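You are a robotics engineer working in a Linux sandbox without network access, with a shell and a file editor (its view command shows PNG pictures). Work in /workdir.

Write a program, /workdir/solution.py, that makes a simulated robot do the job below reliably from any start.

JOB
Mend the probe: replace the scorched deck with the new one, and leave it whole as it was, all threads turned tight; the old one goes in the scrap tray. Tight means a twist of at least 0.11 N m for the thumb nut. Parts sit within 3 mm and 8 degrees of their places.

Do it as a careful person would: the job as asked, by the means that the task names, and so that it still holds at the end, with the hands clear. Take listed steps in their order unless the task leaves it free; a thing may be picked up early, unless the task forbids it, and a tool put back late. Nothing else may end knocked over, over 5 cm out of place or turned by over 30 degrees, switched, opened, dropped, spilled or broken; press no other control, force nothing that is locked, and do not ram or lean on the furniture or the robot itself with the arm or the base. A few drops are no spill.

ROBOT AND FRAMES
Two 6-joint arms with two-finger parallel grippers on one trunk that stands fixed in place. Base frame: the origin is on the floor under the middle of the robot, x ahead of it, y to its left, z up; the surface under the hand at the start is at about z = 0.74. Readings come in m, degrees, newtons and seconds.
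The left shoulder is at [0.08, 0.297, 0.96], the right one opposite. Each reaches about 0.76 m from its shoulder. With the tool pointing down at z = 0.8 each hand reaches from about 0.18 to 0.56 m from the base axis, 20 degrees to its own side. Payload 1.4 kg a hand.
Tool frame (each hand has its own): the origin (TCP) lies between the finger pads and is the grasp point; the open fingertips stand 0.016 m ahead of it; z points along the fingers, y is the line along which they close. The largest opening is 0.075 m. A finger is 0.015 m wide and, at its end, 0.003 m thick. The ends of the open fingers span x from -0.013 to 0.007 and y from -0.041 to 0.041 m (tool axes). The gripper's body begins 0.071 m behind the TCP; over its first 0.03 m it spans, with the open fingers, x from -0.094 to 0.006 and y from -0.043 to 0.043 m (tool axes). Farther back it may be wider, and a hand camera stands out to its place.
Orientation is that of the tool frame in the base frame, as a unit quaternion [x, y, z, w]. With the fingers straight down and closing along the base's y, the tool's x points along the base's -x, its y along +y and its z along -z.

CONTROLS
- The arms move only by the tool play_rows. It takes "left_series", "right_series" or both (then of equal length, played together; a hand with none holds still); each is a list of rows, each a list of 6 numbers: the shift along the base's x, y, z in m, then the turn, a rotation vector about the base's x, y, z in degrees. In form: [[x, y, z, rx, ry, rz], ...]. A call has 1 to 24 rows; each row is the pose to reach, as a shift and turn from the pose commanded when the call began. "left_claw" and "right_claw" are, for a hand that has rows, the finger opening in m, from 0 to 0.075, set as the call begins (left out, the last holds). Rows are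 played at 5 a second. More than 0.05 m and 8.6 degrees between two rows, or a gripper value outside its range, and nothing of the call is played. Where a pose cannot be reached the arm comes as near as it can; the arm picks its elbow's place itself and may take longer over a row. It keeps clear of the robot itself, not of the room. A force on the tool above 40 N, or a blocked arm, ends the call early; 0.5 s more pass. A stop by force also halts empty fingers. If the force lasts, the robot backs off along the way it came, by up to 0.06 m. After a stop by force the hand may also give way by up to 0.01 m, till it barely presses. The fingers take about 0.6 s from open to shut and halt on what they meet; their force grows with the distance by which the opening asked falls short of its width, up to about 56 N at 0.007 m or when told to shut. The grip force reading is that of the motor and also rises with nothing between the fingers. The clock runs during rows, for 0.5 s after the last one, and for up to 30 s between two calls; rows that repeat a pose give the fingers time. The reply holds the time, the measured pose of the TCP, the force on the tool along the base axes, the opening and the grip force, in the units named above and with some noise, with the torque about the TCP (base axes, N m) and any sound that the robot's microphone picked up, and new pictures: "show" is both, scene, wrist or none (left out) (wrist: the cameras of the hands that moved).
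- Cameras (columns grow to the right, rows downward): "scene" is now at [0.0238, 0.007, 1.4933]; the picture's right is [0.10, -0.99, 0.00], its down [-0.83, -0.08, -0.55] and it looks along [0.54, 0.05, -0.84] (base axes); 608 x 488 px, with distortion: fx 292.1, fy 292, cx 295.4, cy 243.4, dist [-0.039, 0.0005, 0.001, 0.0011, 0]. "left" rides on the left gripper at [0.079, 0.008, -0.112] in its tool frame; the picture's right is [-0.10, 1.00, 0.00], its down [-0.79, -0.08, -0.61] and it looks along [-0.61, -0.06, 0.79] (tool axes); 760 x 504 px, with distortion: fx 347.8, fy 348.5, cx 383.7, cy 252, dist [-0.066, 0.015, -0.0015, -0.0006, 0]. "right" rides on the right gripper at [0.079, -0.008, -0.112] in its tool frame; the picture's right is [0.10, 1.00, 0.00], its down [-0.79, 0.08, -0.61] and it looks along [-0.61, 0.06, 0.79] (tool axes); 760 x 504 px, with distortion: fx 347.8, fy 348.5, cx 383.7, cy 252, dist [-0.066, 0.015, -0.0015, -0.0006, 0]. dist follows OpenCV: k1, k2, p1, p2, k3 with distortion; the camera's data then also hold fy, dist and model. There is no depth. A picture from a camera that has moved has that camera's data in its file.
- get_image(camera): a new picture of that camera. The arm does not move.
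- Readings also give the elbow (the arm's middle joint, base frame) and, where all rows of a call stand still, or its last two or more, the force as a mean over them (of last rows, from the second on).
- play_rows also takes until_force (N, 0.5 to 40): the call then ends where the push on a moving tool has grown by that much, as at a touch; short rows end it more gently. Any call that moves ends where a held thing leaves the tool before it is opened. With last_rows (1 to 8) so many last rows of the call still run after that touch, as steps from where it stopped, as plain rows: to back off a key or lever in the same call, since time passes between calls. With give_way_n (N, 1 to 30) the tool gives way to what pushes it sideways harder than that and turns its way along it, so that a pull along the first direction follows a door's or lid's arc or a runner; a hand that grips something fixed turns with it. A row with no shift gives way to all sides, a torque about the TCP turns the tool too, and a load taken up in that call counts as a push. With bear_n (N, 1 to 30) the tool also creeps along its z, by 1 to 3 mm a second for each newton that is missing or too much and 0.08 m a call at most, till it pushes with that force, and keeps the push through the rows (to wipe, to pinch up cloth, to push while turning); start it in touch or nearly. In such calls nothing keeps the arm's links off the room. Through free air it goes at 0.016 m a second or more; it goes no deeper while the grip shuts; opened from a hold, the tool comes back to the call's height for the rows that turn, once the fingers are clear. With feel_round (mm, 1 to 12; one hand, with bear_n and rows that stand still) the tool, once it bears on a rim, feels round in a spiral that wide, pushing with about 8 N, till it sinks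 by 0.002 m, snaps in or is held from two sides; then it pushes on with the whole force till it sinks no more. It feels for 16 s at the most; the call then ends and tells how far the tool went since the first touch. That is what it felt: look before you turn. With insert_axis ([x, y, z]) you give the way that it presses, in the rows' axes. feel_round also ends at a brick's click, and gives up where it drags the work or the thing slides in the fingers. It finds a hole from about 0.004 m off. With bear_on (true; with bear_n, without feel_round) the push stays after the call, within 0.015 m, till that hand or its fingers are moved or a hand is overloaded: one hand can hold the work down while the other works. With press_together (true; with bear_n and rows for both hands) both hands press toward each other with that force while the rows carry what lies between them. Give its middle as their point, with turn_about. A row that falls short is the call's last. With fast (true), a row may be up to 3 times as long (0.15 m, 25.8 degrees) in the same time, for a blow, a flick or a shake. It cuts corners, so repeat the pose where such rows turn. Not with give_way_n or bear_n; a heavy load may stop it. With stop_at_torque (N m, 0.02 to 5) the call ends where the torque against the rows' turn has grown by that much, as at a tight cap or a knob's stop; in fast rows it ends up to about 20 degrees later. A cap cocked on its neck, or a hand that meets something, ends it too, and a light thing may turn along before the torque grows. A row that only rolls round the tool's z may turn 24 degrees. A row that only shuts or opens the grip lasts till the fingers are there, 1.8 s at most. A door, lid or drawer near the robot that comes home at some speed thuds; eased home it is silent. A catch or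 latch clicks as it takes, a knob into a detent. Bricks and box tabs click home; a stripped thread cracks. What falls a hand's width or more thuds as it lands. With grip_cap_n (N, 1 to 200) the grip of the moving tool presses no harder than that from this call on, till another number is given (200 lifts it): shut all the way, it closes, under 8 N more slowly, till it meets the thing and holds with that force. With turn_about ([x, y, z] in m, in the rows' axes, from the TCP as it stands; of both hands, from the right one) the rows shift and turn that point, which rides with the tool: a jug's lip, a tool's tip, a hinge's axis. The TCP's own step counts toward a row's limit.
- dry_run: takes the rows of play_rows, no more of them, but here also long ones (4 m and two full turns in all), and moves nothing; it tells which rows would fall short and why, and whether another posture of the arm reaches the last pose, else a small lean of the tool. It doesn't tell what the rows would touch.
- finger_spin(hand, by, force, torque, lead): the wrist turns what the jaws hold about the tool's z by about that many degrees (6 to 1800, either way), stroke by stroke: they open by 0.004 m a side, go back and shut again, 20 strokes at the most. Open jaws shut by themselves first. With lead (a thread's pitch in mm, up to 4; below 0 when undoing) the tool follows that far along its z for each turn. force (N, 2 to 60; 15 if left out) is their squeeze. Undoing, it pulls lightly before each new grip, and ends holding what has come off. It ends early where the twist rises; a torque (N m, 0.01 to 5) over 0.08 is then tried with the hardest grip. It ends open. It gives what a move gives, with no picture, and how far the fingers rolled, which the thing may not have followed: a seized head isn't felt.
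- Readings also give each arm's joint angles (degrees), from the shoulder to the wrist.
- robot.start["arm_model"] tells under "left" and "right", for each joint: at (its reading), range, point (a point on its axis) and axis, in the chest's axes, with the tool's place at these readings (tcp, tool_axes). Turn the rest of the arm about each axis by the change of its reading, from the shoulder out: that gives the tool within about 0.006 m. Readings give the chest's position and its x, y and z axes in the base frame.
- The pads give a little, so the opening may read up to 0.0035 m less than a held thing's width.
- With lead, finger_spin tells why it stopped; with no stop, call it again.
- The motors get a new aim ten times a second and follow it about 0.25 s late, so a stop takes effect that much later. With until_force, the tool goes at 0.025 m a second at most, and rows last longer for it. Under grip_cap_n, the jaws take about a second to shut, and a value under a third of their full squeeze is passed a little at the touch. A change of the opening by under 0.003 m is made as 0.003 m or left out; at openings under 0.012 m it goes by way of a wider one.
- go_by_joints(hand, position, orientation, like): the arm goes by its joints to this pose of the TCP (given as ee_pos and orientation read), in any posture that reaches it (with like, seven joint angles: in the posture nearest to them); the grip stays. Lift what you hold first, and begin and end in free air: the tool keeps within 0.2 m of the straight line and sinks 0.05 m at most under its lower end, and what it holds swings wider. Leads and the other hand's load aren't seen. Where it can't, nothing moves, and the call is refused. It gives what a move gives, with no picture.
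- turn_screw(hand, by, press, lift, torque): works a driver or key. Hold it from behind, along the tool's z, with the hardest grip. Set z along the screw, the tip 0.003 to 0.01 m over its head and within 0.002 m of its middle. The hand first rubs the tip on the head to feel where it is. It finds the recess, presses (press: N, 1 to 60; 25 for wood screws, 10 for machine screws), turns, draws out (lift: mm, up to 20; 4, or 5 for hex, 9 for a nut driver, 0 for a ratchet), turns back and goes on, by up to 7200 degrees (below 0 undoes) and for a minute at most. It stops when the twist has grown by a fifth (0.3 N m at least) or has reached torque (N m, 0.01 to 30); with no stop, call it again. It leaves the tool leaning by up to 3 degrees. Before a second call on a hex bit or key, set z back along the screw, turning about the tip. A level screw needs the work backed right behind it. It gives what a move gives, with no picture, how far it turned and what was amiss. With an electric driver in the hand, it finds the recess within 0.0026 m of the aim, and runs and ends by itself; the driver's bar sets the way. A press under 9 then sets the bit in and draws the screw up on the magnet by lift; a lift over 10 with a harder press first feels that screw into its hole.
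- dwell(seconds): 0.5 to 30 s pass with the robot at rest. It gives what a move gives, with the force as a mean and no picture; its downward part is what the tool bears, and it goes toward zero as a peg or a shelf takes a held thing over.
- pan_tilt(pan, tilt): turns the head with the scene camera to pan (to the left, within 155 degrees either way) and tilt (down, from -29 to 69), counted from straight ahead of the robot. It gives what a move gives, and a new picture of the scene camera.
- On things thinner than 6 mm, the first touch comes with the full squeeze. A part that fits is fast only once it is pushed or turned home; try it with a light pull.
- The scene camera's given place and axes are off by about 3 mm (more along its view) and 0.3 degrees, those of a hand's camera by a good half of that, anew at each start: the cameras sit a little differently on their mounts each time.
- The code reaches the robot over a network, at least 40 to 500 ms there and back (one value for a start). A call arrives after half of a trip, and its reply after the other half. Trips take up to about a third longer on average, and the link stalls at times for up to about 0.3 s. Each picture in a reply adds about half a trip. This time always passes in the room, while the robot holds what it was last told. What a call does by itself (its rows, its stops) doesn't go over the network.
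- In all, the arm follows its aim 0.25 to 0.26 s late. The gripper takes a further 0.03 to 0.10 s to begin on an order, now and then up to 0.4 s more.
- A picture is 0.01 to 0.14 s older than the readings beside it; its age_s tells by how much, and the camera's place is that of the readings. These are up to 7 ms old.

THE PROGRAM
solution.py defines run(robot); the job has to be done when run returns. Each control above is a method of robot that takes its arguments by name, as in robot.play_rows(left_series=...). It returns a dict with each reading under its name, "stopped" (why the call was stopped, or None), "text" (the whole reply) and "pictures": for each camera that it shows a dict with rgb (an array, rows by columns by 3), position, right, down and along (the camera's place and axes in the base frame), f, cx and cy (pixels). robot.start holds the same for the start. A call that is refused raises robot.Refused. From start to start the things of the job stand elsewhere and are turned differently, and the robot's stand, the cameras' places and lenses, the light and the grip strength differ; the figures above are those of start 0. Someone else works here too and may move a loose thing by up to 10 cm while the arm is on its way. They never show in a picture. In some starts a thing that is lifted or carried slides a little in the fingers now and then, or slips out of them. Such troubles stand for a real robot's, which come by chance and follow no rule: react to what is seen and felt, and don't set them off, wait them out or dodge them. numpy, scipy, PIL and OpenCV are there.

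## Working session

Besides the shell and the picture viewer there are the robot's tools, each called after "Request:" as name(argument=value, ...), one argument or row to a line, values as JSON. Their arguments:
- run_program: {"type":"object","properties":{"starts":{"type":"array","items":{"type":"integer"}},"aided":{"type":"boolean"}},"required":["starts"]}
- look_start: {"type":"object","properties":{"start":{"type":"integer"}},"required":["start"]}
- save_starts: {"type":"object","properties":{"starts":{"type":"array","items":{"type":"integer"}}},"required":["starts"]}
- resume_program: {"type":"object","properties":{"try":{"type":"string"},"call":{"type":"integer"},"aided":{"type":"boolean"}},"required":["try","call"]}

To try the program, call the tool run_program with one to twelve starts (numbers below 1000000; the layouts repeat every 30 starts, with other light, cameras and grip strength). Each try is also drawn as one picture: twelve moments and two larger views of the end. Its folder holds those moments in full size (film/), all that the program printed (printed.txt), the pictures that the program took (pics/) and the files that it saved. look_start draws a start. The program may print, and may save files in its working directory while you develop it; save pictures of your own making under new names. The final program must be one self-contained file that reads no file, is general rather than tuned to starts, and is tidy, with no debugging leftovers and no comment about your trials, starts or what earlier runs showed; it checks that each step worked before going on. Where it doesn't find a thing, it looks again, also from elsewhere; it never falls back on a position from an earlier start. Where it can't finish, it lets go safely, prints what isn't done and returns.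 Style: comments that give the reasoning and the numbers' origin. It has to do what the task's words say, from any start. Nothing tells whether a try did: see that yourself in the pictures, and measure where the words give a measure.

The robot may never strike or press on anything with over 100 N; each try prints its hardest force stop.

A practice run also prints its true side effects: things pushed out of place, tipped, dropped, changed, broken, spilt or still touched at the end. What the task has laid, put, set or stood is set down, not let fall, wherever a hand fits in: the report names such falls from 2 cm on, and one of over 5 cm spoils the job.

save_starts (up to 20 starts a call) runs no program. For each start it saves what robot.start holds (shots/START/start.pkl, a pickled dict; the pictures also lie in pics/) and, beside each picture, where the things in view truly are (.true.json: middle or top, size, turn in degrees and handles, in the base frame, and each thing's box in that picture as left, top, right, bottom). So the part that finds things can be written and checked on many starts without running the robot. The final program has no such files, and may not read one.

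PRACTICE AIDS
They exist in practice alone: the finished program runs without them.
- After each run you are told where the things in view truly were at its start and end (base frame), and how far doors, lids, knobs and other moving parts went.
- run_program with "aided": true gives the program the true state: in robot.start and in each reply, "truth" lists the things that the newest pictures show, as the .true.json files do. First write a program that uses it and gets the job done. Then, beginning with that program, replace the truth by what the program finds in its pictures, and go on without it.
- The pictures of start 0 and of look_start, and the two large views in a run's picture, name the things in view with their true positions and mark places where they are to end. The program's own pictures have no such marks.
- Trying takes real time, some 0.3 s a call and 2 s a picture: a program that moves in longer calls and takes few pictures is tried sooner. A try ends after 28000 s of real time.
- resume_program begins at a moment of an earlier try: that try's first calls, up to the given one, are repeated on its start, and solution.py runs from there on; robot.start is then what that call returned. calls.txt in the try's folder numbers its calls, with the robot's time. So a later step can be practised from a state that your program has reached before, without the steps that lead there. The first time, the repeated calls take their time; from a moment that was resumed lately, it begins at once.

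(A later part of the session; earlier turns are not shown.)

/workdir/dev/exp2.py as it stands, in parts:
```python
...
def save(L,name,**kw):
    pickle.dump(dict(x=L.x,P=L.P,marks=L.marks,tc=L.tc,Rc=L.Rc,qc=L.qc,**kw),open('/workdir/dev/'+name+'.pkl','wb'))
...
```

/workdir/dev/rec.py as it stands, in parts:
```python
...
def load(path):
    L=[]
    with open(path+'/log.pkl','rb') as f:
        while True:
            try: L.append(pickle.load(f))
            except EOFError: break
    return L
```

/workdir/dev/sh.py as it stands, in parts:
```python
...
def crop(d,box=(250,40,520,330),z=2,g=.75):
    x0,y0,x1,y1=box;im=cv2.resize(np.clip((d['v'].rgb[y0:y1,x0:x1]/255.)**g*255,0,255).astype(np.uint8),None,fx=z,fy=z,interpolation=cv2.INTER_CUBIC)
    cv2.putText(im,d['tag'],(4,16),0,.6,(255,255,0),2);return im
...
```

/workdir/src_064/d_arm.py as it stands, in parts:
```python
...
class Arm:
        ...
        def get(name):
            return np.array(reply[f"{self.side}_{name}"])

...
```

```bash
cd /workdir && cmp solution.py dev/release_064.py && echo same; ls runs/066_start2076 runs/066_start2076/film; ls runs/066_start2076/pics/*.png | xargs -n1 basename | tr '\n' ' ' | cut -c1-3200
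```

```text
same
runs/066_start2076:
calls.txt
film
film.png
pics
printed.txt
solution.py

runs/066_start2076/film:
00_0s.png
01_37s.png
02_80s.png
03_104s.png
04_150s.png
05_222s.png
06_310s.png
07_430s.png
08_593s.png
09_698s.png
10_820s.png
11_951s.png
000_left.png 000_right.png 000_scene.png 006_scene.png 007_left.png 008_left.png 010_left.png 016_left.png 017_left.png 019_left.png 020_left.png 024_left.png 025_left.png 027_left.png 028_left.png 030_left.png 034_scene.png 035_left.png 038_left.png 039_left.png 043_left.png 044_left.png 047_left.png 051_left.png 054_left.png 059_left.png 062_left.png 065_left.png 068_left.png 071_left.png 074_left.png 076_left.png 079_left.png 082_left.png 084_left.png 087_left.png 090_left.png 092_left.png 093_left.png 096_left.png 097_left.png 098_left.png 099_left.png 101_left.png 105_left.png 107_left.png 108_left.png 111_left.png 112_left.png 113_left.png 114_left.png 116_left.png 120_left.png 122_left.png 123_left.png 126_left.png 127_left.png 128_left.png 129_left.png 130_left.png 131_left.png 134_left.png 137_left.png 139_left.png 140_left.png 143_left.png 144_left.png 145_left.png 146_left.png 147_left.png 149_left.png 153_left.png 155_left.png 156_left.png 158_left.png 160_left.png 161_left.png 162_left.png 163_left.png 165_left.png 168_left.png 171_left.png 172_left.png 174_left.png 175_left.png 176_left.png 177_left.png 178_left.png 180_left.png 182_left.png 185_left.png 187_left.png 188_left.png 193_left.png 194_left.png 195_left.png 196_left.png 197_left.png 198_left.png 201_left.png 204_left.png 207_left.png 208_left.png 211_left.png 212_left.png 215_left.png 220_left.png 230_left.png 232_left.png 233_left.png 238_left.png 239_left.png 241_left.png 243_left.png 252_left.png 254_left.png 255_left.png 258_left.png 259_left.png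 261_left.png 263_left.png 271_left.png 273_left.png 274_left.png 278_left.png 279_left.png 282_left.png 285_left.png 289_left.png 295_left.png 297_left.png 298_left.png 302_left.png 303_left.png 305_left.png 309_left.png 316_left.png 319_left.png 320_left.png 323_left.png 324_left.png 326_left.png 329_left.png 333_left.png 335_left.png 337_left.png 340_left.png 341_left.png 343_left.png 345_left.png 347_left.png 351_left.png 352_left.png 356_left.png 358_left.png 360_left.png 362_left.png 364_left.png 367_left.png 369_left.png 371_left.png 373_left.png 374_left.png 376_left.png 377_left.png 378_left.png 379_left.png 382_right.png 383_right.png 384_right.png 385_right.png 396_left.png 408_left.png 419_left.png 436_left.png 439_left.png 440_left.png 441_left.png 444_left.png 445_left.png 447_left.png 449_left.png 452_left.png 454_left.png 455_left.png 457_left.png 458_left.png 459_left.png 460_left.png 463_left.png 
```

View /workdir/runs/066_start2076/film.png

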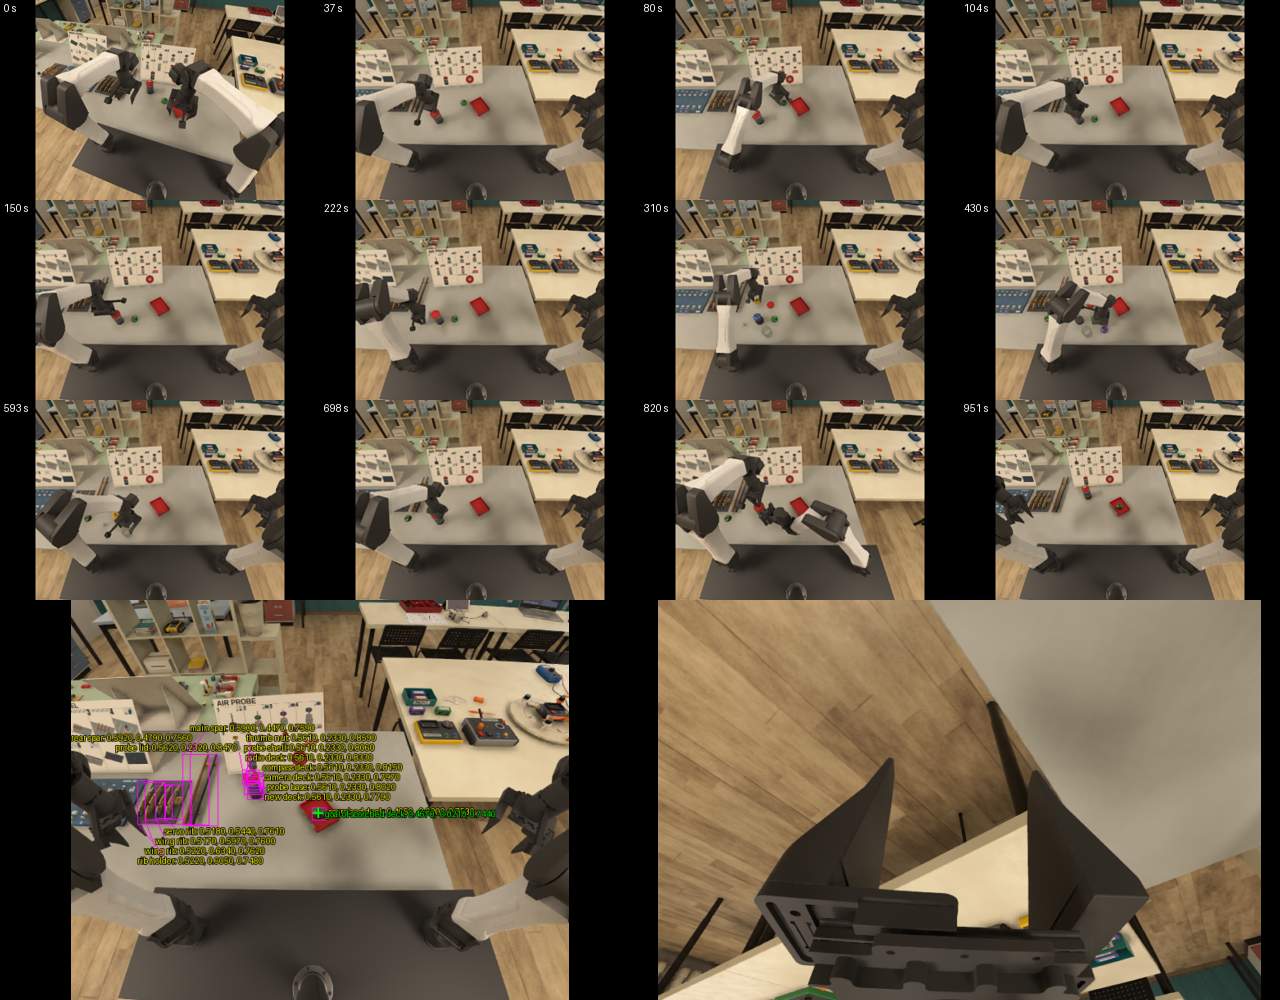

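```bash
cd /workdir; cmp solution.py dev/release_064.py && echo same; wc -l solution.py; ls runs | tail -15; ls runs/066_start2076 | head; ls runs/066_start2076/pics | wc -l
```

```text
same
2078 solution.py
065_start2067
065_start2068
065_start2069
065_start2070
065_start2071
066_start2072
066_start2073
066_start2074
066_start2075
066_start2076
066_start2077
066_start2078
066_start2079
066_start2080
066_start2084
calls.txt
film
film.png
pics
printed.txt
solution.py
380
```

```bash
cd /workdir; cat runs/066_start2076/printed.txt | head -80; wc -l runs/066_start2076/calls.txt; ls runs/066_start2076/pics | grep scene.png | tr '\n' ' '; ls runs/066_start2076/film
```

```text
The nut has taken a twist of 0.22 N m.
Done: the new deck is in, the nut is tight and the scorched deck is in the tray.
413 runs/066_start2076/calls.txt
000_scene.png 006_scene.png 034_scene.png 00_0s.png
01_37s.png
02_80s.png
03_104s.png
04_150s.png
05_222s.png
06_310s.png
07_430s.png
08_593s.png
09_698s.png
10_820s.png
11_951s.png
```

```bash
cd /workdir; head -c 1500 runs/066_start2076/calls.txt; echo; ls runs/066_start2076/pics | head -20; cat runs/066_start2076/pics/$(ls runs/066_start2076/pics | grep scene.json | head -1)
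```

```text
1 1.0 s go_by_joints
2 3.3 s play_rows
3 4.5 s go_by_joints
4 8.0 s play_rows
5 9.6 s pan_tilt
6 13.0 s play_rows
7 18.9 s play_rows
8 20.8 s play_rows
9 22.7 s play_rows
10 24.0 s play_rows
11 25.7 s play_rows
12 27.5 s play_rows
13 28.9 s play_rows
14 31.4 s play_rows
15 33.3 s play_rows
16 36.9 s play_rows
17 38.8 s play_rows
18 40.3 s play_rows
19 41.8 s play_rows
20 46.4 s play_rows
21 50.1 s play_rows
22 53.7 s play_rows
23 57.4 s play_rows
24 63.4 s play_rows
25 64.7 s play_rows
26 66.2 s pan_tilt
27 71.2 s play_rows
28 73.5 s play_rows
29 75.8 s play_rows
30 77.7 s play_rows
31 79.7 s play_rows
32 81.4 s play_rows
33 82.7 s play_rows
34 85.2 s play_rows
35 87.8 s play_rows
36 92.2 s play_rows
37 94.2 s play_rows
38 95.7 s play_rows
39 97.3 s play_rows
40 99.6 s play_rows
41 104.2 s play_rows
42 106.3 s play_rows
43 110.5 s play_rows
44 114.1 s play_rows
45 118.3 s play_rows
46 121.8 s play_rows
47 126.2 s play_rows
48 129.7 s play_rows
49 133.9 s play_rows
50 137.9 s play_rows
51 142.1 s play_rows
52 145.7 s play_rows
53 149.9 s play_rows
54 153.4 s play_rows
55 157.6 s play_rows
56 161.2 s play_rows
57 165.8 s play_rows
58 169.3 s play_rows
59 173.5 s play_rows
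60 177.1 s play_rows
61 181.2 s play_rows
62 184.8 s play_rows
63 189.0 s play_rows
64 192.6 s play_rows
65 196.8 s play_rows
66 200.3 s play_rows
67 201.9 s play_rows
68 206.0 s play_rows
69 207.7 s play_rows
70 209.8 s play_rows
71 211.2 s play_rows
72 213.6 s play_rows
73 215.2 s play_rows
74 216.9 s play_r
000_left.json
000_left.png
000_right.json
000_right.png
000_scene.json
000_scene.png
006_scene.json
006_scene.png
007_left.json
007_left.png
008_left.json
008_left.png
010_left.json
010_left.png
016_left.json
016_left.png
017_left.json
017_left.png
019_left.json
019_left.png
{"position": [0.0214, 0.0201, 1.4935], "right": [0.2865, -0.9581, 0.0], "down": [-0.8005, -0.2394, -0.5494], "along": [0.5264, 0.1574, -0.8355], "f": 280.2, "cx": 295.4, "cy": 243.4, "fy": 280.1, "dist": [-0.039, 0.0005, 0.001, 0.0011, 0], "model": "radial", "age_s": 0.032}
```

```bash
cd /workdir; python3 - <<'E'
from PIL import Image, ImageDraw
import glob
fs=sorted(glob.glob('runs/066_start2076/film/*.png'))
ims=[Image.open(f).convert('RGB') for f in fs]
print(ims[0].size)
w,h=ims[0].size
s=0.75
W,H=int(w*s),int(h*s)
o=Image.new('RGB',(W*3,H*2))
for k,i in enumerate([0,4,5,6,7,8]):
    im=ims[i].resize((W,H)); ImageDraw.Draw(im).text((5,5),fs[i][-12:],fill=(255,0,0))
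    o.paste(im,((k%3)*W,(k//3)*H))
o.save('/tmp/f2076.png')
E
```

```text
(640, 400)
```

View /tmp/f2076.png

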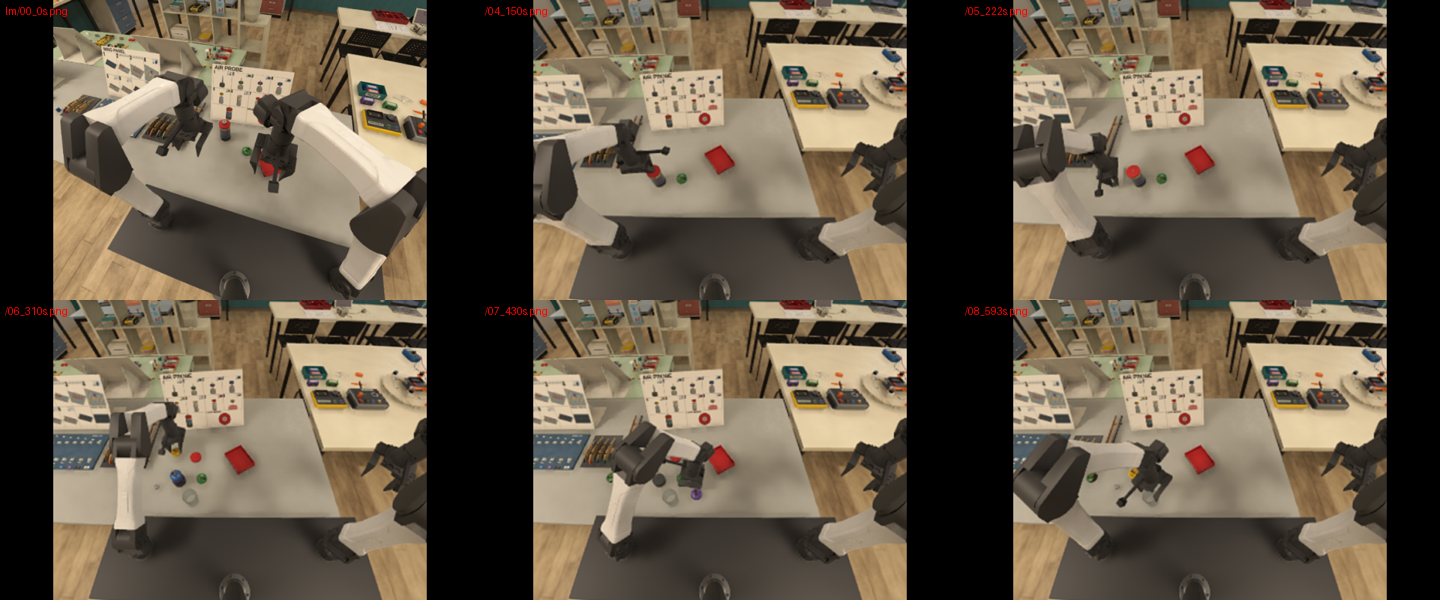

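```bash
cd /workdir; python3 - <<'E'
from PIL import Image, ImageDraw
import glob
fs=sorted(glob.glob('runs/066_start2076/film/*.png'))
o=Image.new('RGB',(390*4,390*3))
for k,f in enumerate(fs):
    im=Image.open(f).convert('RGB').crop((130,130,260,260)).resize((390,390),Image.LANCZOS)
    ImageDraw.Draw(im).text((5,5),f.split('/')[-1],fill=(255,0,0))
    o.paste(im,((k%4)*390,(k//4)*390))
o.save('/tmp/f2076z.png')
E
python3 - <<'E'
import json,glob
import numpy as np
for f in sorted(glob.glob('/workdir/runs/066_start2076/pics/*_left.json')):
    d=json.load(open(f))
    p=np.array(d['position'])
    if p[0]>0.42 or p[1]>0.33:
        print(f[-13:-10],np.round(p,3),np.round(d['along'],2))
E
```

```text
008 [0.457 0.255 1.012] [ 0.79 -0.16 -0.59]
010 [0.455 0.264 0.974] [ 0.78 -0.18 -0.6 ]
016 [0.456 0.264 0.958] [ 0.79 -0.18 -0.59]
017 [0.456 0.263 0.958] [ 0.79 -0.18 -0.58]
019 [0.455 0.263 0.974] [ 0.79 -0.18 -0.58]
030 [0.376 0.336 1.01 ] [-0.22 -0.6  -0.77]
035 [0.44  0.05  0.923] [ 0.47  0.36 -0.8 ]
038 [0.442 0.05  0.922] [ 0.47  0.37 -0.8 ]
039 [0.442 0.052 0.891] [ 0.46  0.37 -0.8 ]
043 [0.442 0.053 0.871] [ 0.47  0.37 -0.8 ]
044 [0.442 0.053 0.871] [ 0.47  0.37 -0.8 ]
054 [0.385 0.33  1.007] [-0.29 -0.56 -0.77]
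059 [0.385 0.335 0.98 ] [-0.29 -0.56 -0.77]
062 [0.385 0.331 0.979] [-0.29 -0.57 -0.77]
065 [0.386 0.332 0.981] [-0.29 -0.56 -0.77]
068 [0.386 0.332 0.98 ] [-0.3  -0.56 -0.77]
071 [0.386 0.332 0.98 ] [-0.29 -0.56 -0.77]
074 [0.385 0.332 0.98 ] [-0.29 -0.56 -0.77]
076 [0.386 0.332 0.98 ] [-0.3  -0.56 -0.77]
079 [0.385 0.333 0.98 ] [-0.29 -0.56 -0.77]
082 [0.386 0.332 0.98 ] [-0.3  -0.56 -0.77]
084 [0.385 0.332 0.98 ] [-0.29 -0.56 -0.77]
087 [0.386 0.332 0.98 ] [-0.29 -0.56 -0.77]
090 [0.385 0.331 0.98 ] [-0.29 -0.56 -0.77]
101 [0.239 0.354 0.885] [ 0.62  0.09 -0.78]
105 [0.238 0.353 0.902] [ 0.61  0.09 -0.79]
165 [0.272 0.403 0.886] [ 0.6   0.19 -0.78]
168 [0.271 0.401 0.902] [ 0.59  0.19 -0.79]
201 [0.315 0.481 0.902] [ 0.41  0.19 -0.89]
204 [0.316 0.481 0.93 ] [ 0.4   0.19 -0.9 ]
254 [0.31  0.357 0.92 ] [ 0.29  0.53 -0.8 ]
255 [0.31  0.358 0.889] [ 0.29  0.53 -0.8 ]
258 [0.311 0.359 0.869] [ 0.29  0.53 -0.8 ]
259 [0.311 0.359 0.869] [ 0.29  0.53 -0.8 ]
335 [0.238 0.353 0.916] [ 0.62  0.09 -0.78]
337 [0.239 0.354 0.885] [ 0.62  0.08 -0.78]
340 [0.24  0.355 0.866] [ 0.62  0.09 -0.78]
341 [0.24  0.354 0.866] [ 0.62  0.09 -0.78]
440 [0.269 0.45  0.896] [ 0.7   0.39 -0.59]
441 [0.269 0.451 0.864] [ 0.7   0.39 -0.59]
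444 [0.27  0.452 0.846] [ 0.71  0.39 -0.59]
445 [0.27  0.453 0.846] [ 0.71  0.39 -0.59]
460 [0.457 0.258 1.005] [ 0.79 -0.18 -0.59]
463 [0.455 0.258 1.008] [ 0.78 -0.18 -0.6 ]
```

View /tmp/f2076z.png

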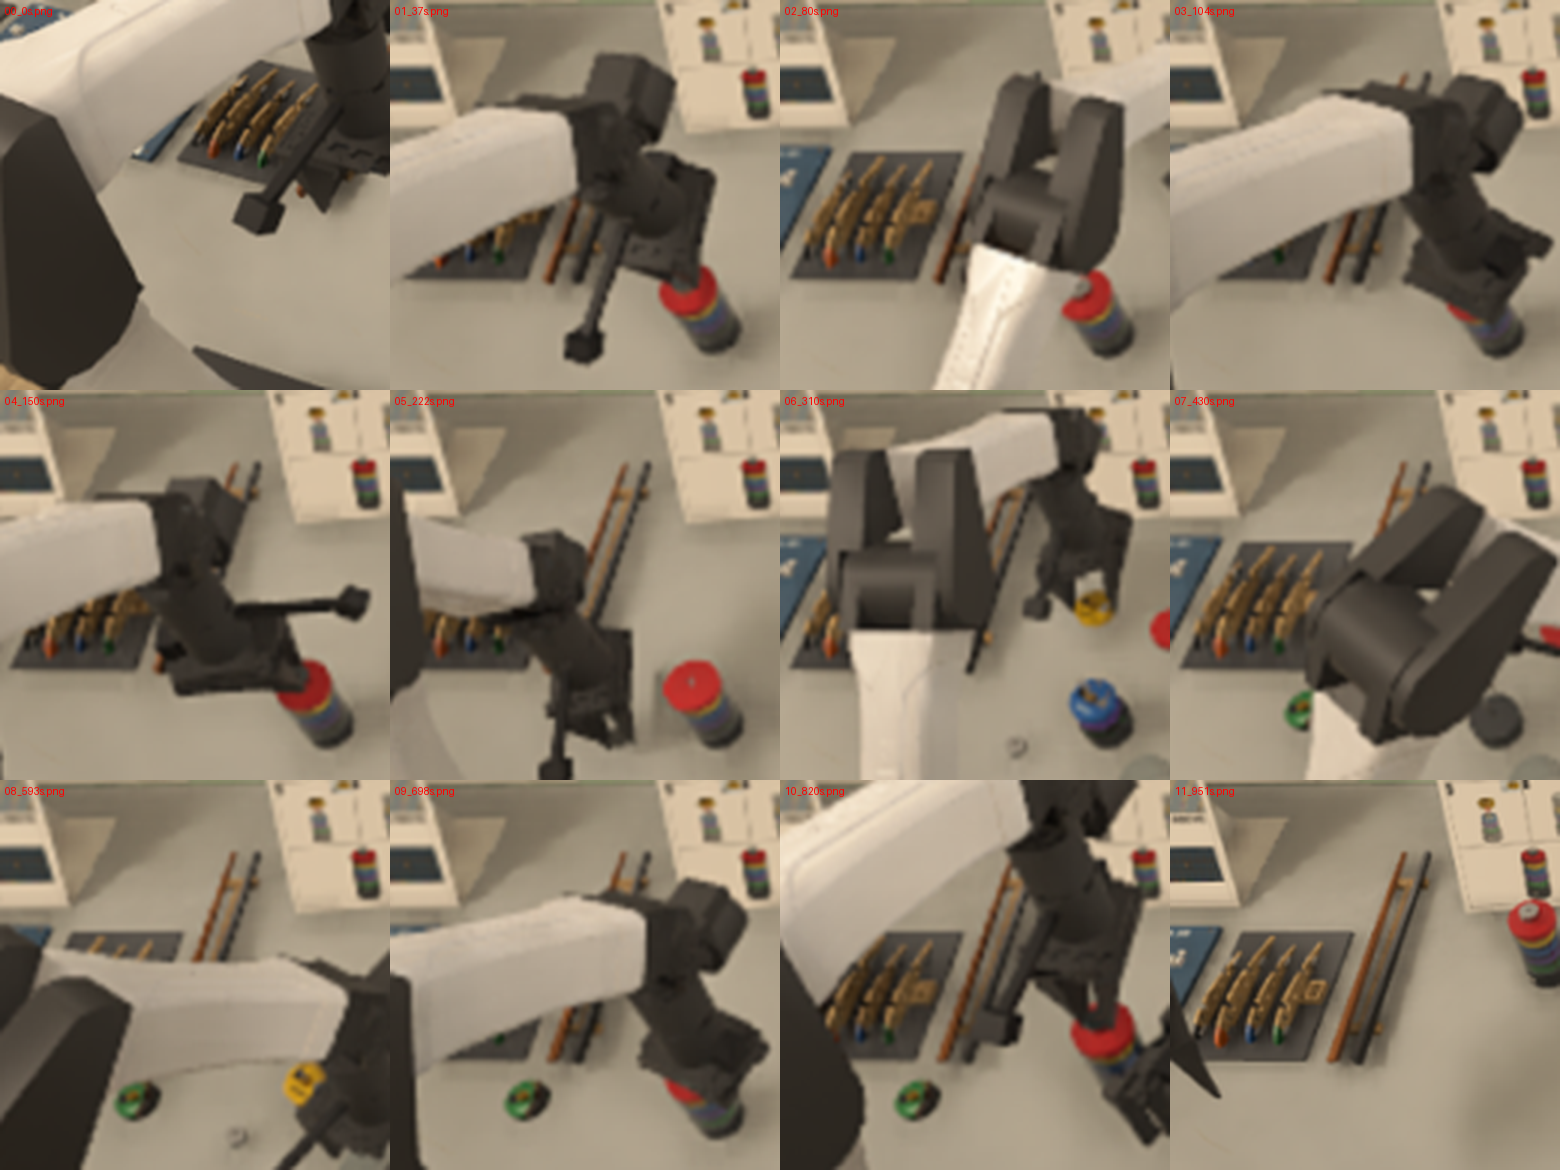

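```bash
cd /workdir; ls shots | tr '\n' ' '; python3 - <<'E'
import json,glob
for f in glob.glob('/workdir/shots/6/**/*scene.true.json',recursive=True):
    d=json.load(open(f))
    print(f)
    for t in (d if isinstance(d,list) else d.get('things',d)):
        s=json.dumps(t)
        if 'wing' in s or 'spar' in s: print(s[:300])
E
ls runs | grep -E "start(6|1026|2016|2046|2076|3006)$"
```

```text
0 1 10 1020 1021 1022 1025 1028 11 12 13 14 15 16 17 18 19 2 20 21 22 23 24 25 26 27 28 29 3 30 31 32 33 34 35 36 37 38 39 4 5 6 7 8 9 /workdir/shots/6/pics/000_scene.true.json
{"name": "main spar", "centre": [0.59, 0.447, 0.759], "size": [0.36, 0.008, 0.018], "yaw": 0.0, "tilt": 0, "foot_top_z": [0.75, 0.768], "box": [168, 171, 214, 259]}
{"name": "rear spar", "centre": [0.59, 0.483, 0.758], "size": [0.36, 0.006, 0.017], "yaw": 0.0, "tilt": 0, "foot_top_z": [0.75, 0.767], "box": [156, 170, 204, 257]}
{"name": "spar rest", "centre": [0.59, 0.465, 0.747], "size": [0.264, 0.056, 0.014], "yaw": 0.0, "tilt": 0, "foot_top_z": [0.74, 0.754], "box": [167, 181, 211, 247]}
{"name": "wing rib", "centre": [0.517, 0.597, 0.76], "size": [0.004, 0.158, 0.025], "yaw": -90.0, "tilt": 0, "foot_top_z": [0.748, 0.773]}
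027_start6
037_start1026
041_start2016
045_start2046
058_start3006
059_start3006
066_start2076
```

```bash
cd /workdir; python3 - <<'E'
import json,glob
import numpy as np, cv2
from PIL import Image, ImageDraw
P=np.array([0.50,0.483,0.758])
out=[]
for f in sorted(glob.glob('runs/066_start2076/pics/*_left.json')+glob.glob('runs/066_start2076/pics/*_right.json')):
    d=json.load(open(f))
    R=np.array([d['right'],d['down'],d['along']]);p=np.array(d['position'])
    c=R@(P-p)
    if c[2]<0.05: continue
    u=d['cx']+d['f']*c[0]/c[2]; v=d['cy']+d['f']*c[1]/c[2]
    if 0<u<760 and 0<v<504: out.append((f.split('/')[-1][:-5],round(c[2],2),int(u),int(v)))
print(len(out)); print(out)
E
```

```text
123
[('000_left', np.float64(0.44), 564, 252), ('000_right', np.float64(0.51), 708, 288), ('007_left', np.float64(0.31), 658, 116), ('020_left', np.float64(0.29), 684, 191), ('024_left', np.float64(0.31), 666, 164), ('025_left', np.float64(0.39), 263, 333), ('027_left', np.float64(0.39), 517, 328), ('035_left', np.float64(0.32), 705, 443), ('038_left', np.float64(0.32), 702, 442), ('039_left', np.float64(0.29), 726, 478), ('092_left', np.float64(0.31), 670, 240), ('093_left', np.float64(0.3), 676, 248), ('096_left', np.float64(0.29), 691, 263), ('097_left', np.float64(0.29), 692, 263), ('098_left', np.float64(0.29), 688, 258), ('099_left', np.float64(0.3), 680, 252), ('101_left', np.float64(0.27), 490, 432), ('105_left', np.float64(0.28), 488, 415), ('107_left', np.float64(0.3), 675, 247), ('108_left', np.float64(0.29), 687, 257), ('111_left', np.float64(0.28), 703, 273), ('112_left', np.float64(0.28), 702, 274), ('113_left', np.float64(0.28), 696, 271), ('114_left', np.float64(0.3), 680, 253), ('122_left', np.float64(0.3), 683, 249), ('123_left', np.float64(0.27), 710, 277), ('126_left',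 np.float64(0.25), 728, 296), ('127_left', np.float64(0.25), 731, 296), ('128_left', np.float64(0.26), 723, 292), ('129_left', np.float64(0.28), 694, 264), ('130_left', np.float64(0.31), 671, 242), ('131_left', np.float64(0.33), 651, 222), ('139_left', np.float64(0.3), 680, 250), ('140_left', np.float64(0.27), 705, 273), ('143_left', np.float64(0.26), 722, 290), ('144_left', np.float64(0.26), 722, 289), ('145_left', np.float64(0.27), 708, 285), ('146_left', np.float64(0.28), 691, 266), ('147_left', np.float64(0.3), 676, 251), ('155_left', np.float64(0.3), 678, 251), ('156_left', np.float64(0.26), 722, 289), ('158_left', np.float64(0.24), 742, 309), ('160_left', np.float64(0.25), 740, 309), ('161_left', np.float64(0.25), 731, 301), ('162_left', np.float64(0.27), 704, 275), ('163_left', np.float64(0.3), 680, 251), ('165_left', np.float64(0.25), 387, 401), ('168_left', np.float64(0.26), 387, 388), ('171_left', np.float64(0.3), 684, 252), ('172_left', np.float64(0.24), 743, 309), ('176_left', np.float64(0.24), 751, 324), ('177_left', np.float64(0.26), 726, 295), ('178_left', np.float64(0.28), 702, 273), ('180_left', np.float64(0.3), 681, 256), ('187_left', np.float64(0.29), 690, 294), ('197_left', np.float64(0.26), 724, 316), ('198_left', np.float64(0.29), 691, 295), ('201_left', np.float64(0.2), 238, 384), ('204_left', np.float64(0.23), 256, 356), ('215_left', np.float64(0.38), 409, 416), ('220_left', np.float64(0.36), 409, 430), ('230_left', np.float64(0.37), 408, 429), ('241_left', np.float64(0.3), 676, 238), ('243_left', np.float64(0.29), 690, 250), ('252_left', np.float64(0.29), 687, 248), ('254_left', np.float64(0.25), 229, 329), ('255_left', np.float64(0.22), 208, 365), ('258_left', np.float64(0.21), 195, 391), ('259_left', np.float64(0.21), 196, 391), ('261_left', np.float64(0.4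), 482, 346), ('263_left', np.float64(0.38), 483, 360), ('271_left', np.float64(0.39), 481, 359), ('282_left', np.float64(0.3), 676, 245), ('285_left', np.float64(0.29), 690, 252), ('289_left', np.float64(0.29), 687, 255), ('295_left', np.float64(0.29), 686, 250), ('305_left', np.float64(0.34), 644, 202), ('309_left', np.float64(0.31), 673, 234), ('316_left', np.float64(0.29), 685, 249), ('326_left', np.float64(0.3), 674, 244), ('329_left', np.float64(0.29), 686, 254), ('333_left', np.float64(0.3), 683, 251), ('335_left', np.float64(0.3), 485, 395), ('337_left', np.float64(0.27), 492, 432), ('340_left', np.float64(0.26), 496, 457), ('341_left', np.float64(0.26), 497, 457), ('343_left', np.float64(0.3), 671, 242), ('345_left', np.float64(0.29), 686, 254), ('347_left', np.float64(0.29), 688, 252), ('351_left', np.float64(0.31), 672, 240), ('352_left', np.float64(0.38), 227, 326), ('356_left', np.float64(0.35), 212, 342), ('358_left', np.float64(0.35), 214, 343), ('360_left', np.float64(0.35), 212, 342), ('362_left', np.float64(0.35), 212, 342), ('364_left', np.float64(0.35), 213, 343), ('367_left', np.float64(0.35), 213, 342), ('369_left', np.float64(0.35), 211, 341), ('371_left', np.float64(0.35), 212, 342), ('373_left', np.float64(0.37), 223, 322), ('374_left', np.float64(0.37), 217, 329), ('376_left', np.float64(0.35), 211, 343), ('377_left', np.float64(0.35), 211, 343), ('378_left', np.float64(0.43), 244, 279), ('379_left', np.float64(0.47), 284, 325), ('382_right', np.float64(0.44), 386, 29), ('383_right', np.float64(0.41), 390, 35), ('384_right', np.float64(0.39), 391, 37), ('385_right', np.float64(0.38), 390, 40), ('396_left', np.float64(0.48), 287, 321), ('408_left', np.float64(0.48), 288, 320), ('419_left', np.float64(0.48), 287, 322), ('436_left', np.float64(0.38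), 499, 355), ('439_left', np.float64(0.4), 496, 341), ('440_left', np.float64(0.26), 270, 274), ('441_left', np.float64(0.24), 261, 315), ('444_left', np.float64(0.23), 253, 339), ('445_left', np.float64(0.23), 253, 338), ('454_left', np.float64(0.32), 662, 169), ('455_left', np.float64(0.3), 676, 191), ('457_left', np.float64(0.29), 687, 212), ('458_left', np.float64(0.29), 688, 212), ('459_left', np.float64(0.31), 663, 176)]
```

```bash
cd /workdir; python3 - <<'E'
from PIL import Image, ImageDraw
ns=['168','201','204','254','440','444']
o=Image.new('RGB',(760*2,504*3))
for k,n in enumerate(ns):
    im=Image.open(f'runs/066_start2076/pics/{n}_left.png').convert('RGB')
    ImageDraw.Draw(im).text((5,5),n,fill=(255,0,0))
    o.paste(im,((k%2)*760,(k//2)*504))
o.save('/tmp/w2076.png')
E
```

```text
(no output)
```

View /tmp/w2076.png

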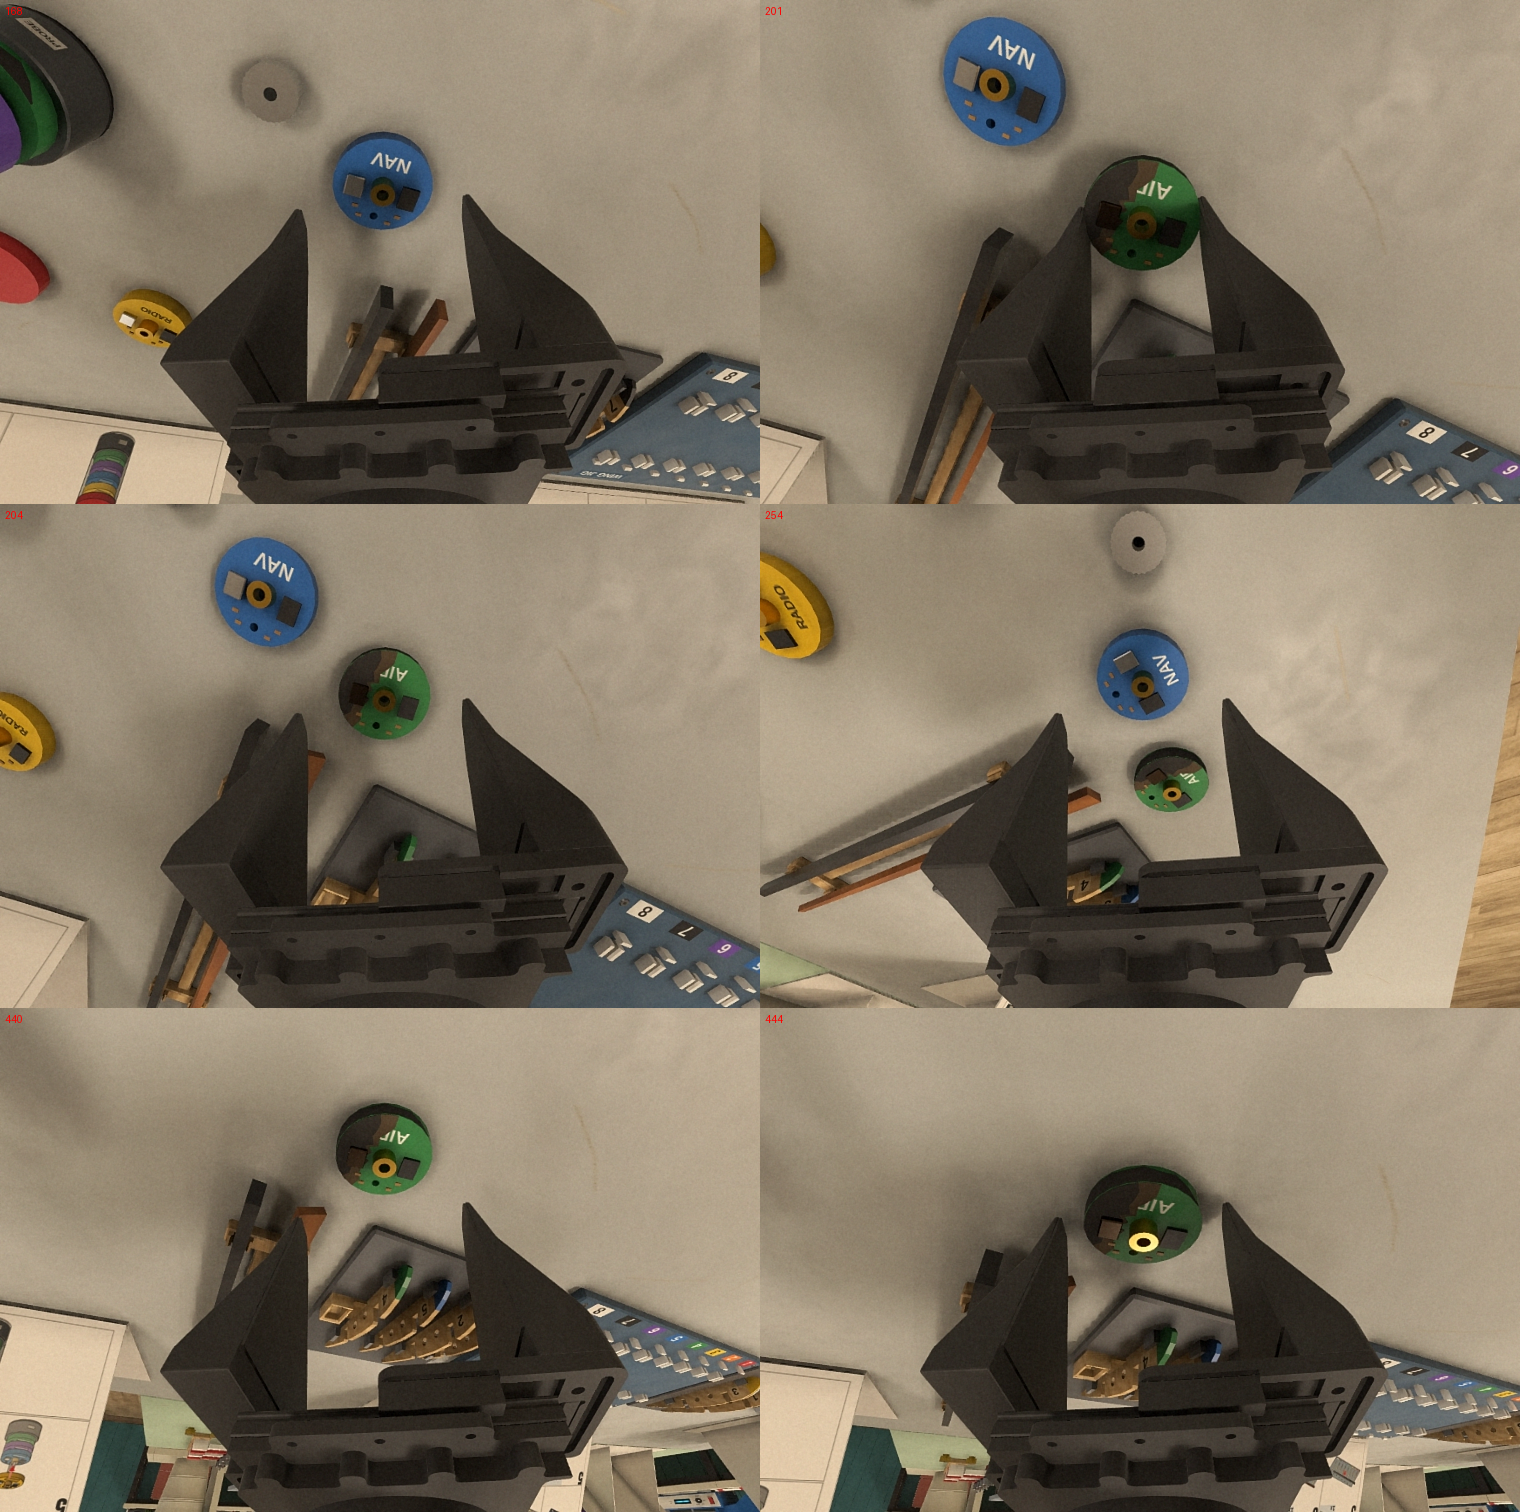

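```bash
cd /workdir; for d in runs/06[456]_*; do echo $d $(stat -c '%y' $d/solution.py | cut -c12-19) $(stat -c '%y' $d/pics/000_scene.png | cut -c12-19) $(stat -c '%y' $d/pics/006_scene.png 2>/dev/null| cut -c12-19) $(stat -c '%y' $d/film.png | cut -c12-19); done; nproc; grep -n "def \|^class " solution.py | sed -n 1,200p
```

```text
runs/064_start2051 05:11:26 00:00:00 00:00:00 00:00:00
runs/064_start2052 05:10:19 00:00:00 00:00:00 00:00:00
runs/064_start2053 05:10:51 00:00:00 00:00:00 00:00:00
runs/064_start2055 05:10:53 00:00:00 00:00:00 00:00:00
runs/064_start2056 05:10:18 00:00:00 00:00:00 00:00:00
runs/064_start2057 05:10:51 00:00:00 00:00:00 00:00:00
runs/064_start2058 05:10:18 00:00:00 00:00:00 00:00:00
runs/064_start2059 05:10:19 00:00:00 00:00:00 00:00:00
runs/064_start2060 05:11:19 00:00:00 00:00:00
runs/064_start2061 05:10:52 00:00:00 00:00:00 00:00:00
runs/065_start2062 06:16:00 00:00:00 00:00:00 00:00:00
runs/065_start2063 06:15:41 00:00:00 00:00:00
runs/065_start2064 06:16:23 00:00:00 00:00:00 00:00:00
runs/065_start2065 06:15:42 00:00:00 00:00:00 00:00:00
runs/065_start2066 06:15:41 00:00:00 00:00:00 00:00:00
runs/065_start2067 06:16:02 00:00:00 00:00:00 00:00:00
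runs/065_start2068 06:15:42 00:00:00 00:00:00 00:00:00
runs/065_start2069 06:16:01 00:00:00 00:00:00 00:00:00
runs/065_start2070 06:16:02 00:00:00 00:00:00 00:00:00
runs/065_start2071 06:16:22 00:00:00 00:00:00 00:00:00
runs/066_start2072 07:51:55 00:00:00 00:00:00 00:00:00
runs/066_start2073 07:51:54 00:00:00 00:00:00 00:00:00
runs/066_start2074 07:51:25 00:00:00 00:00:00 00:00:00
runs/066_start2075 07:51:55 00:00:00 00:00:00 00:00:00
runs/066_start2076 07:51:29 00:00:00 00:00:00 00:00:00
runs/066_start2077 07:52:21 00:00:00 00:00:00 00:00:00
runs/066_start2078 07:51:52 00:00:00 00:00:00 00:00:00
runs/066_start2079 07:51:27 00:00:00 00:00:00 00:00:00
runs/066_start2080 07:51:27 00:00:00 00:00:00 00:00:00
runs/066_start2084 07:52:21 00:00:00 00:00:00 00:00:00
2
33:class Trouble(Exception):
37:class Lost(Trouble):
38:    def __init__(self, thing, how="is not where it was"):
43:def rot(vector):
47:def rotvec(matrix):
51:def unit(v):
55:def wrap(angle):
59:def turned(yaw):
63:def tipped(yaw, tilt):
68:def yaw_of(R):
72:def heading_of(R):
77:def tilt_of(R):
81:def pitch_of(R):
85:def orient(yaw, pitch=0.0):
90:def at(xy, height=0.0):
95:def apart(a, b):
99:def lattice(*axes):
103:def cheapest(options, *surcharges):
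129:class View:
132:    def __init__(self, picture):
141:    def px(self, points):
152:    def sample(self, uv, image=None):
158:    def sees(self, uv):
162:    def block(self, points, margin=3):
168:    def from_above(self, xy, reach, height, cell):
175:    def likeness(self, colours, hue):
183:class Shape:
186:    def __init__(self):
189:    def solid(self, r, z0, z1, x=0, y=0):
193:    def ring(self, r, z, inside=ANY, x=0, y=0):
197:    def flank(self, r, z0, z1, inside=ANY, x=0, y=0):
201:    def line(self, a, b, inside=ANY):
205:    def box(self, x0, x1, y0, y1, z, inside=ANY):
211:    def block(self, x, y, z, inside):
216:    def outline(self, eye, gap):
251:class Edges:
254:    def __init__(self, view, shape, p, R, span):
277:    def refine(self, x, prior, weight, widths):
293:    def consensus(self, prior, weight):
303:        def score(xs):
313:class Fit:
317:    def __init__(self, view, shape, p, R, doubt, spans=(10, 4)):
331:def edge_field(colours):
338:def sweep(view, shape, tiles, poses):
356:def find_discs(view, xy, reach, radius, height, hue):
364:    def mean(image, kernel, factor=1.0):
379:class Table:
383:    def __init__(self, view, earlier):
398:    def room(self, p, ever=False):
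403:    def take(self, p, radius):
406:    def spots(self, radius):
410:    def strays(self, known):
433:def circle(radius, z):
438:class Part:
443:    def __init__(self, name, hue, radius, face, top, seat, grip, squeeze, pitch=0):
454:    def width(self):
458:    def opening(self):
461:    def draw(self, shape, z=0.0, marks=True):
480:    def shape(self, marks=True):
483:    def side_shape(self):
492:    def fallen_shape(self, view, p, R):
495:    def candidates(self, view, xy, reach, floor=0.0):
499:    def merit(self, view, fit):
503:        def colours(*radii, z=self.face * (facing > 0)):
522:    def corners(self):
525:    def hull(self):
528:    def foot(self, p, R):
533:    def crown(self):
538:    def bulk(self):
542:    def gap(self, points):
548:class Probe(Part):
551:    def __init__(self, decks, shell, lid, nut):
556:    def width(self):
559:    def shape(self, marks=True):
569:    def bulk(self):
573:    def candidates(self, view, xy, reach, floor=0.0):
579:class Tray:
583:    def __init__(self):
586:    def shape(self, marks=True):
589:    def candidates(self, view, xy, reach, floor=0.0):
605:    def merit(self, view, fit):
608:    def hull(self):
611:    def contains(self, part):
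614:    def gap(self, points):
622:def surest(view, thing, fits):
627:def find_thing(view, thing, reach, floor, doubt, free):
642:def find_fallen(view, part, reach, doubt, free, standing):
645:    def fitted(p, R, height=doubt[0], tilt=doubt[1] + 5 * part.keyed):
653:    def resting(tilt, yaw):
685:def find_hanging(view, part, p):
697:def key_yaw(view, p, R, hue):
702:    def patch(xs, ys, z):
711:    def coloured(colours):
715:    def bright(colours):
747:def hand_points(R, opening):
752:class Arm:
753:    def __init__(self, robot, side):
785:    def forward(self, q):
795:    def error_terms(self, q):
801:    def true_pose(self, q):
805:    def plane_angles(self, p, R):
817:    def reach(self, p, R):
824:    def solve(self, p, R):
833:    def carried(self):
837:    def note_grip(self, p, R):
840:    def holding(self, p, heading, pitch=None):
850:    def held_as(self):
854:    def bearing(self, xy):
857:    def read(self, reply):
859:        def get(name):
871:    def in_range(self, q, margin):
874:    def anchor(self):
884:    def rows(self, a, b, limit):
890:    def play(self, aims, opening=None, squeeze=None, fast=False, look=False):
915:    def guess_aim(self, reply):
920:    def lead(self, path, press=0.0):
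927:    def path(self, poses):
930:    def go(self, p, R=None, step=0.02, **options):
937:    def settle(self, p, R, side=0.001, height=0.0015, tries=5):
955:    def toward(self, p, R):
961:    def above(self, p, R, height):
966:    def column(self, p, R, height):
969:    def rise(self, height):
975:    def travel(self, p, R, height, **options):
988:    def roll(self, p, start, end, press=0.0, lift=0.0):
996:    def hold(self, rows=1, **options):
999:    def relax(self, rows=1, load=0.0, **options):
1004:    def grips(self, width):
1007:    def view(self, reply):
1018:    def find_own_camera(self, view):
1029:    def errors(self, p):
1033:    def doubt(self, p):
1039:    def learn(self, view, fit, thing, height=0.0):
1077:def anyhow(arm, pitch, twist):
1082:def overpitch(pitch):
1086:def grip_point(part, p, R):
1093:def lack(value, wanted):
1097:def hindrance(arm, part, p, swing, pitch, others, opening=None):
1124:class Bench:
1125:    def __init__(self, robot):
1142:    def others(self, thing):
1146:    def holder(self, part):
1151:    def survey(self, things, pan=0):
1170:    def locate(self, arm, view, thing, reach=0.045, floor=0.0):
1182:        def free(p, margin=0.005):  # the tray's label has round letters, like the nut's hole
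1213:    def look_for(self, thing, swing):
1229:    def search(self, thing):
1249:    def see_held(self, arm, view):
1266:    def travel_height(self, arm):
1272:    def travel(self, arm, p, R, **options):
1276:    def rest(self, arm):
1283:    def hover(self, arm, part, p, R):
1288:    def close_on(self, arm, part, R, look, higher=0.0):
1290:        def target():
1312:    def release(self, arm, opening=None):
1318:    def set_down(self, arm, p, heading, pitch=None, opening=None):
1334:    def fetch(self, part, goal, limit=np.inf):
1358:    def park(self, arm, goal):
1365:        def to_put(p, swing):
1368:        def to_take(goal, p, swing):
1380:    def stand_up(self, part):
1401:    def drag(self, part):
1418:    def lay_down(self, arm):
1428:        def surcharge(p, swing):
1448:    def awkward(self, arm, part, p, swing, pitch):
1455:    def righting_grip(self, part, p, R):
1467:    def best_grip(self, part, p, yaw, goal):
1474:        def surcharge(arm, swing, pitch):
1481:    def best_touch(self, part, shift):
1485:        def surcharge(arm, heading, pitch):
1491:    def way_out(self, part):
1498:        def to_pass(shift):
1503:        def to_touch(shift):
1506:        def to_take(shift):
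1515:    def free_spots(self, part, gap):
1536:class Job(Bench):
1543:    def find_things(self):
1551:    def choose_spot(self):
1562:        def bother(p):
1575:    def move_probe(self, p):
1581:        def goal(arm, pitch, twist):
1597:    def calibrate(self):
1606:    def see_nut(self, view):
1623:    def over_nut(self, swing):
1628:    def strokes(self, way):
1647:    def unscrew(self):
1659:    def screw_down(self):
1664:    def take_base(self):
1692:    def regrip(self, heading):
1708:    def wring(self, start, end):
1731:    def part_hands(self):
1745:    def in_both_hands(self, way):
1763:    def lower_probe(self, arm, p):
1771:    def tighten(self):
1779:    def see_probe(self, view):
1787:    def slide(self, height, heading, step=0.005, look=False):
1798:    def wiggle(self, heading):
1805:    def take_off(self, part):
1811:        def look(view):
1838:    def onto_probe(self, part):
```

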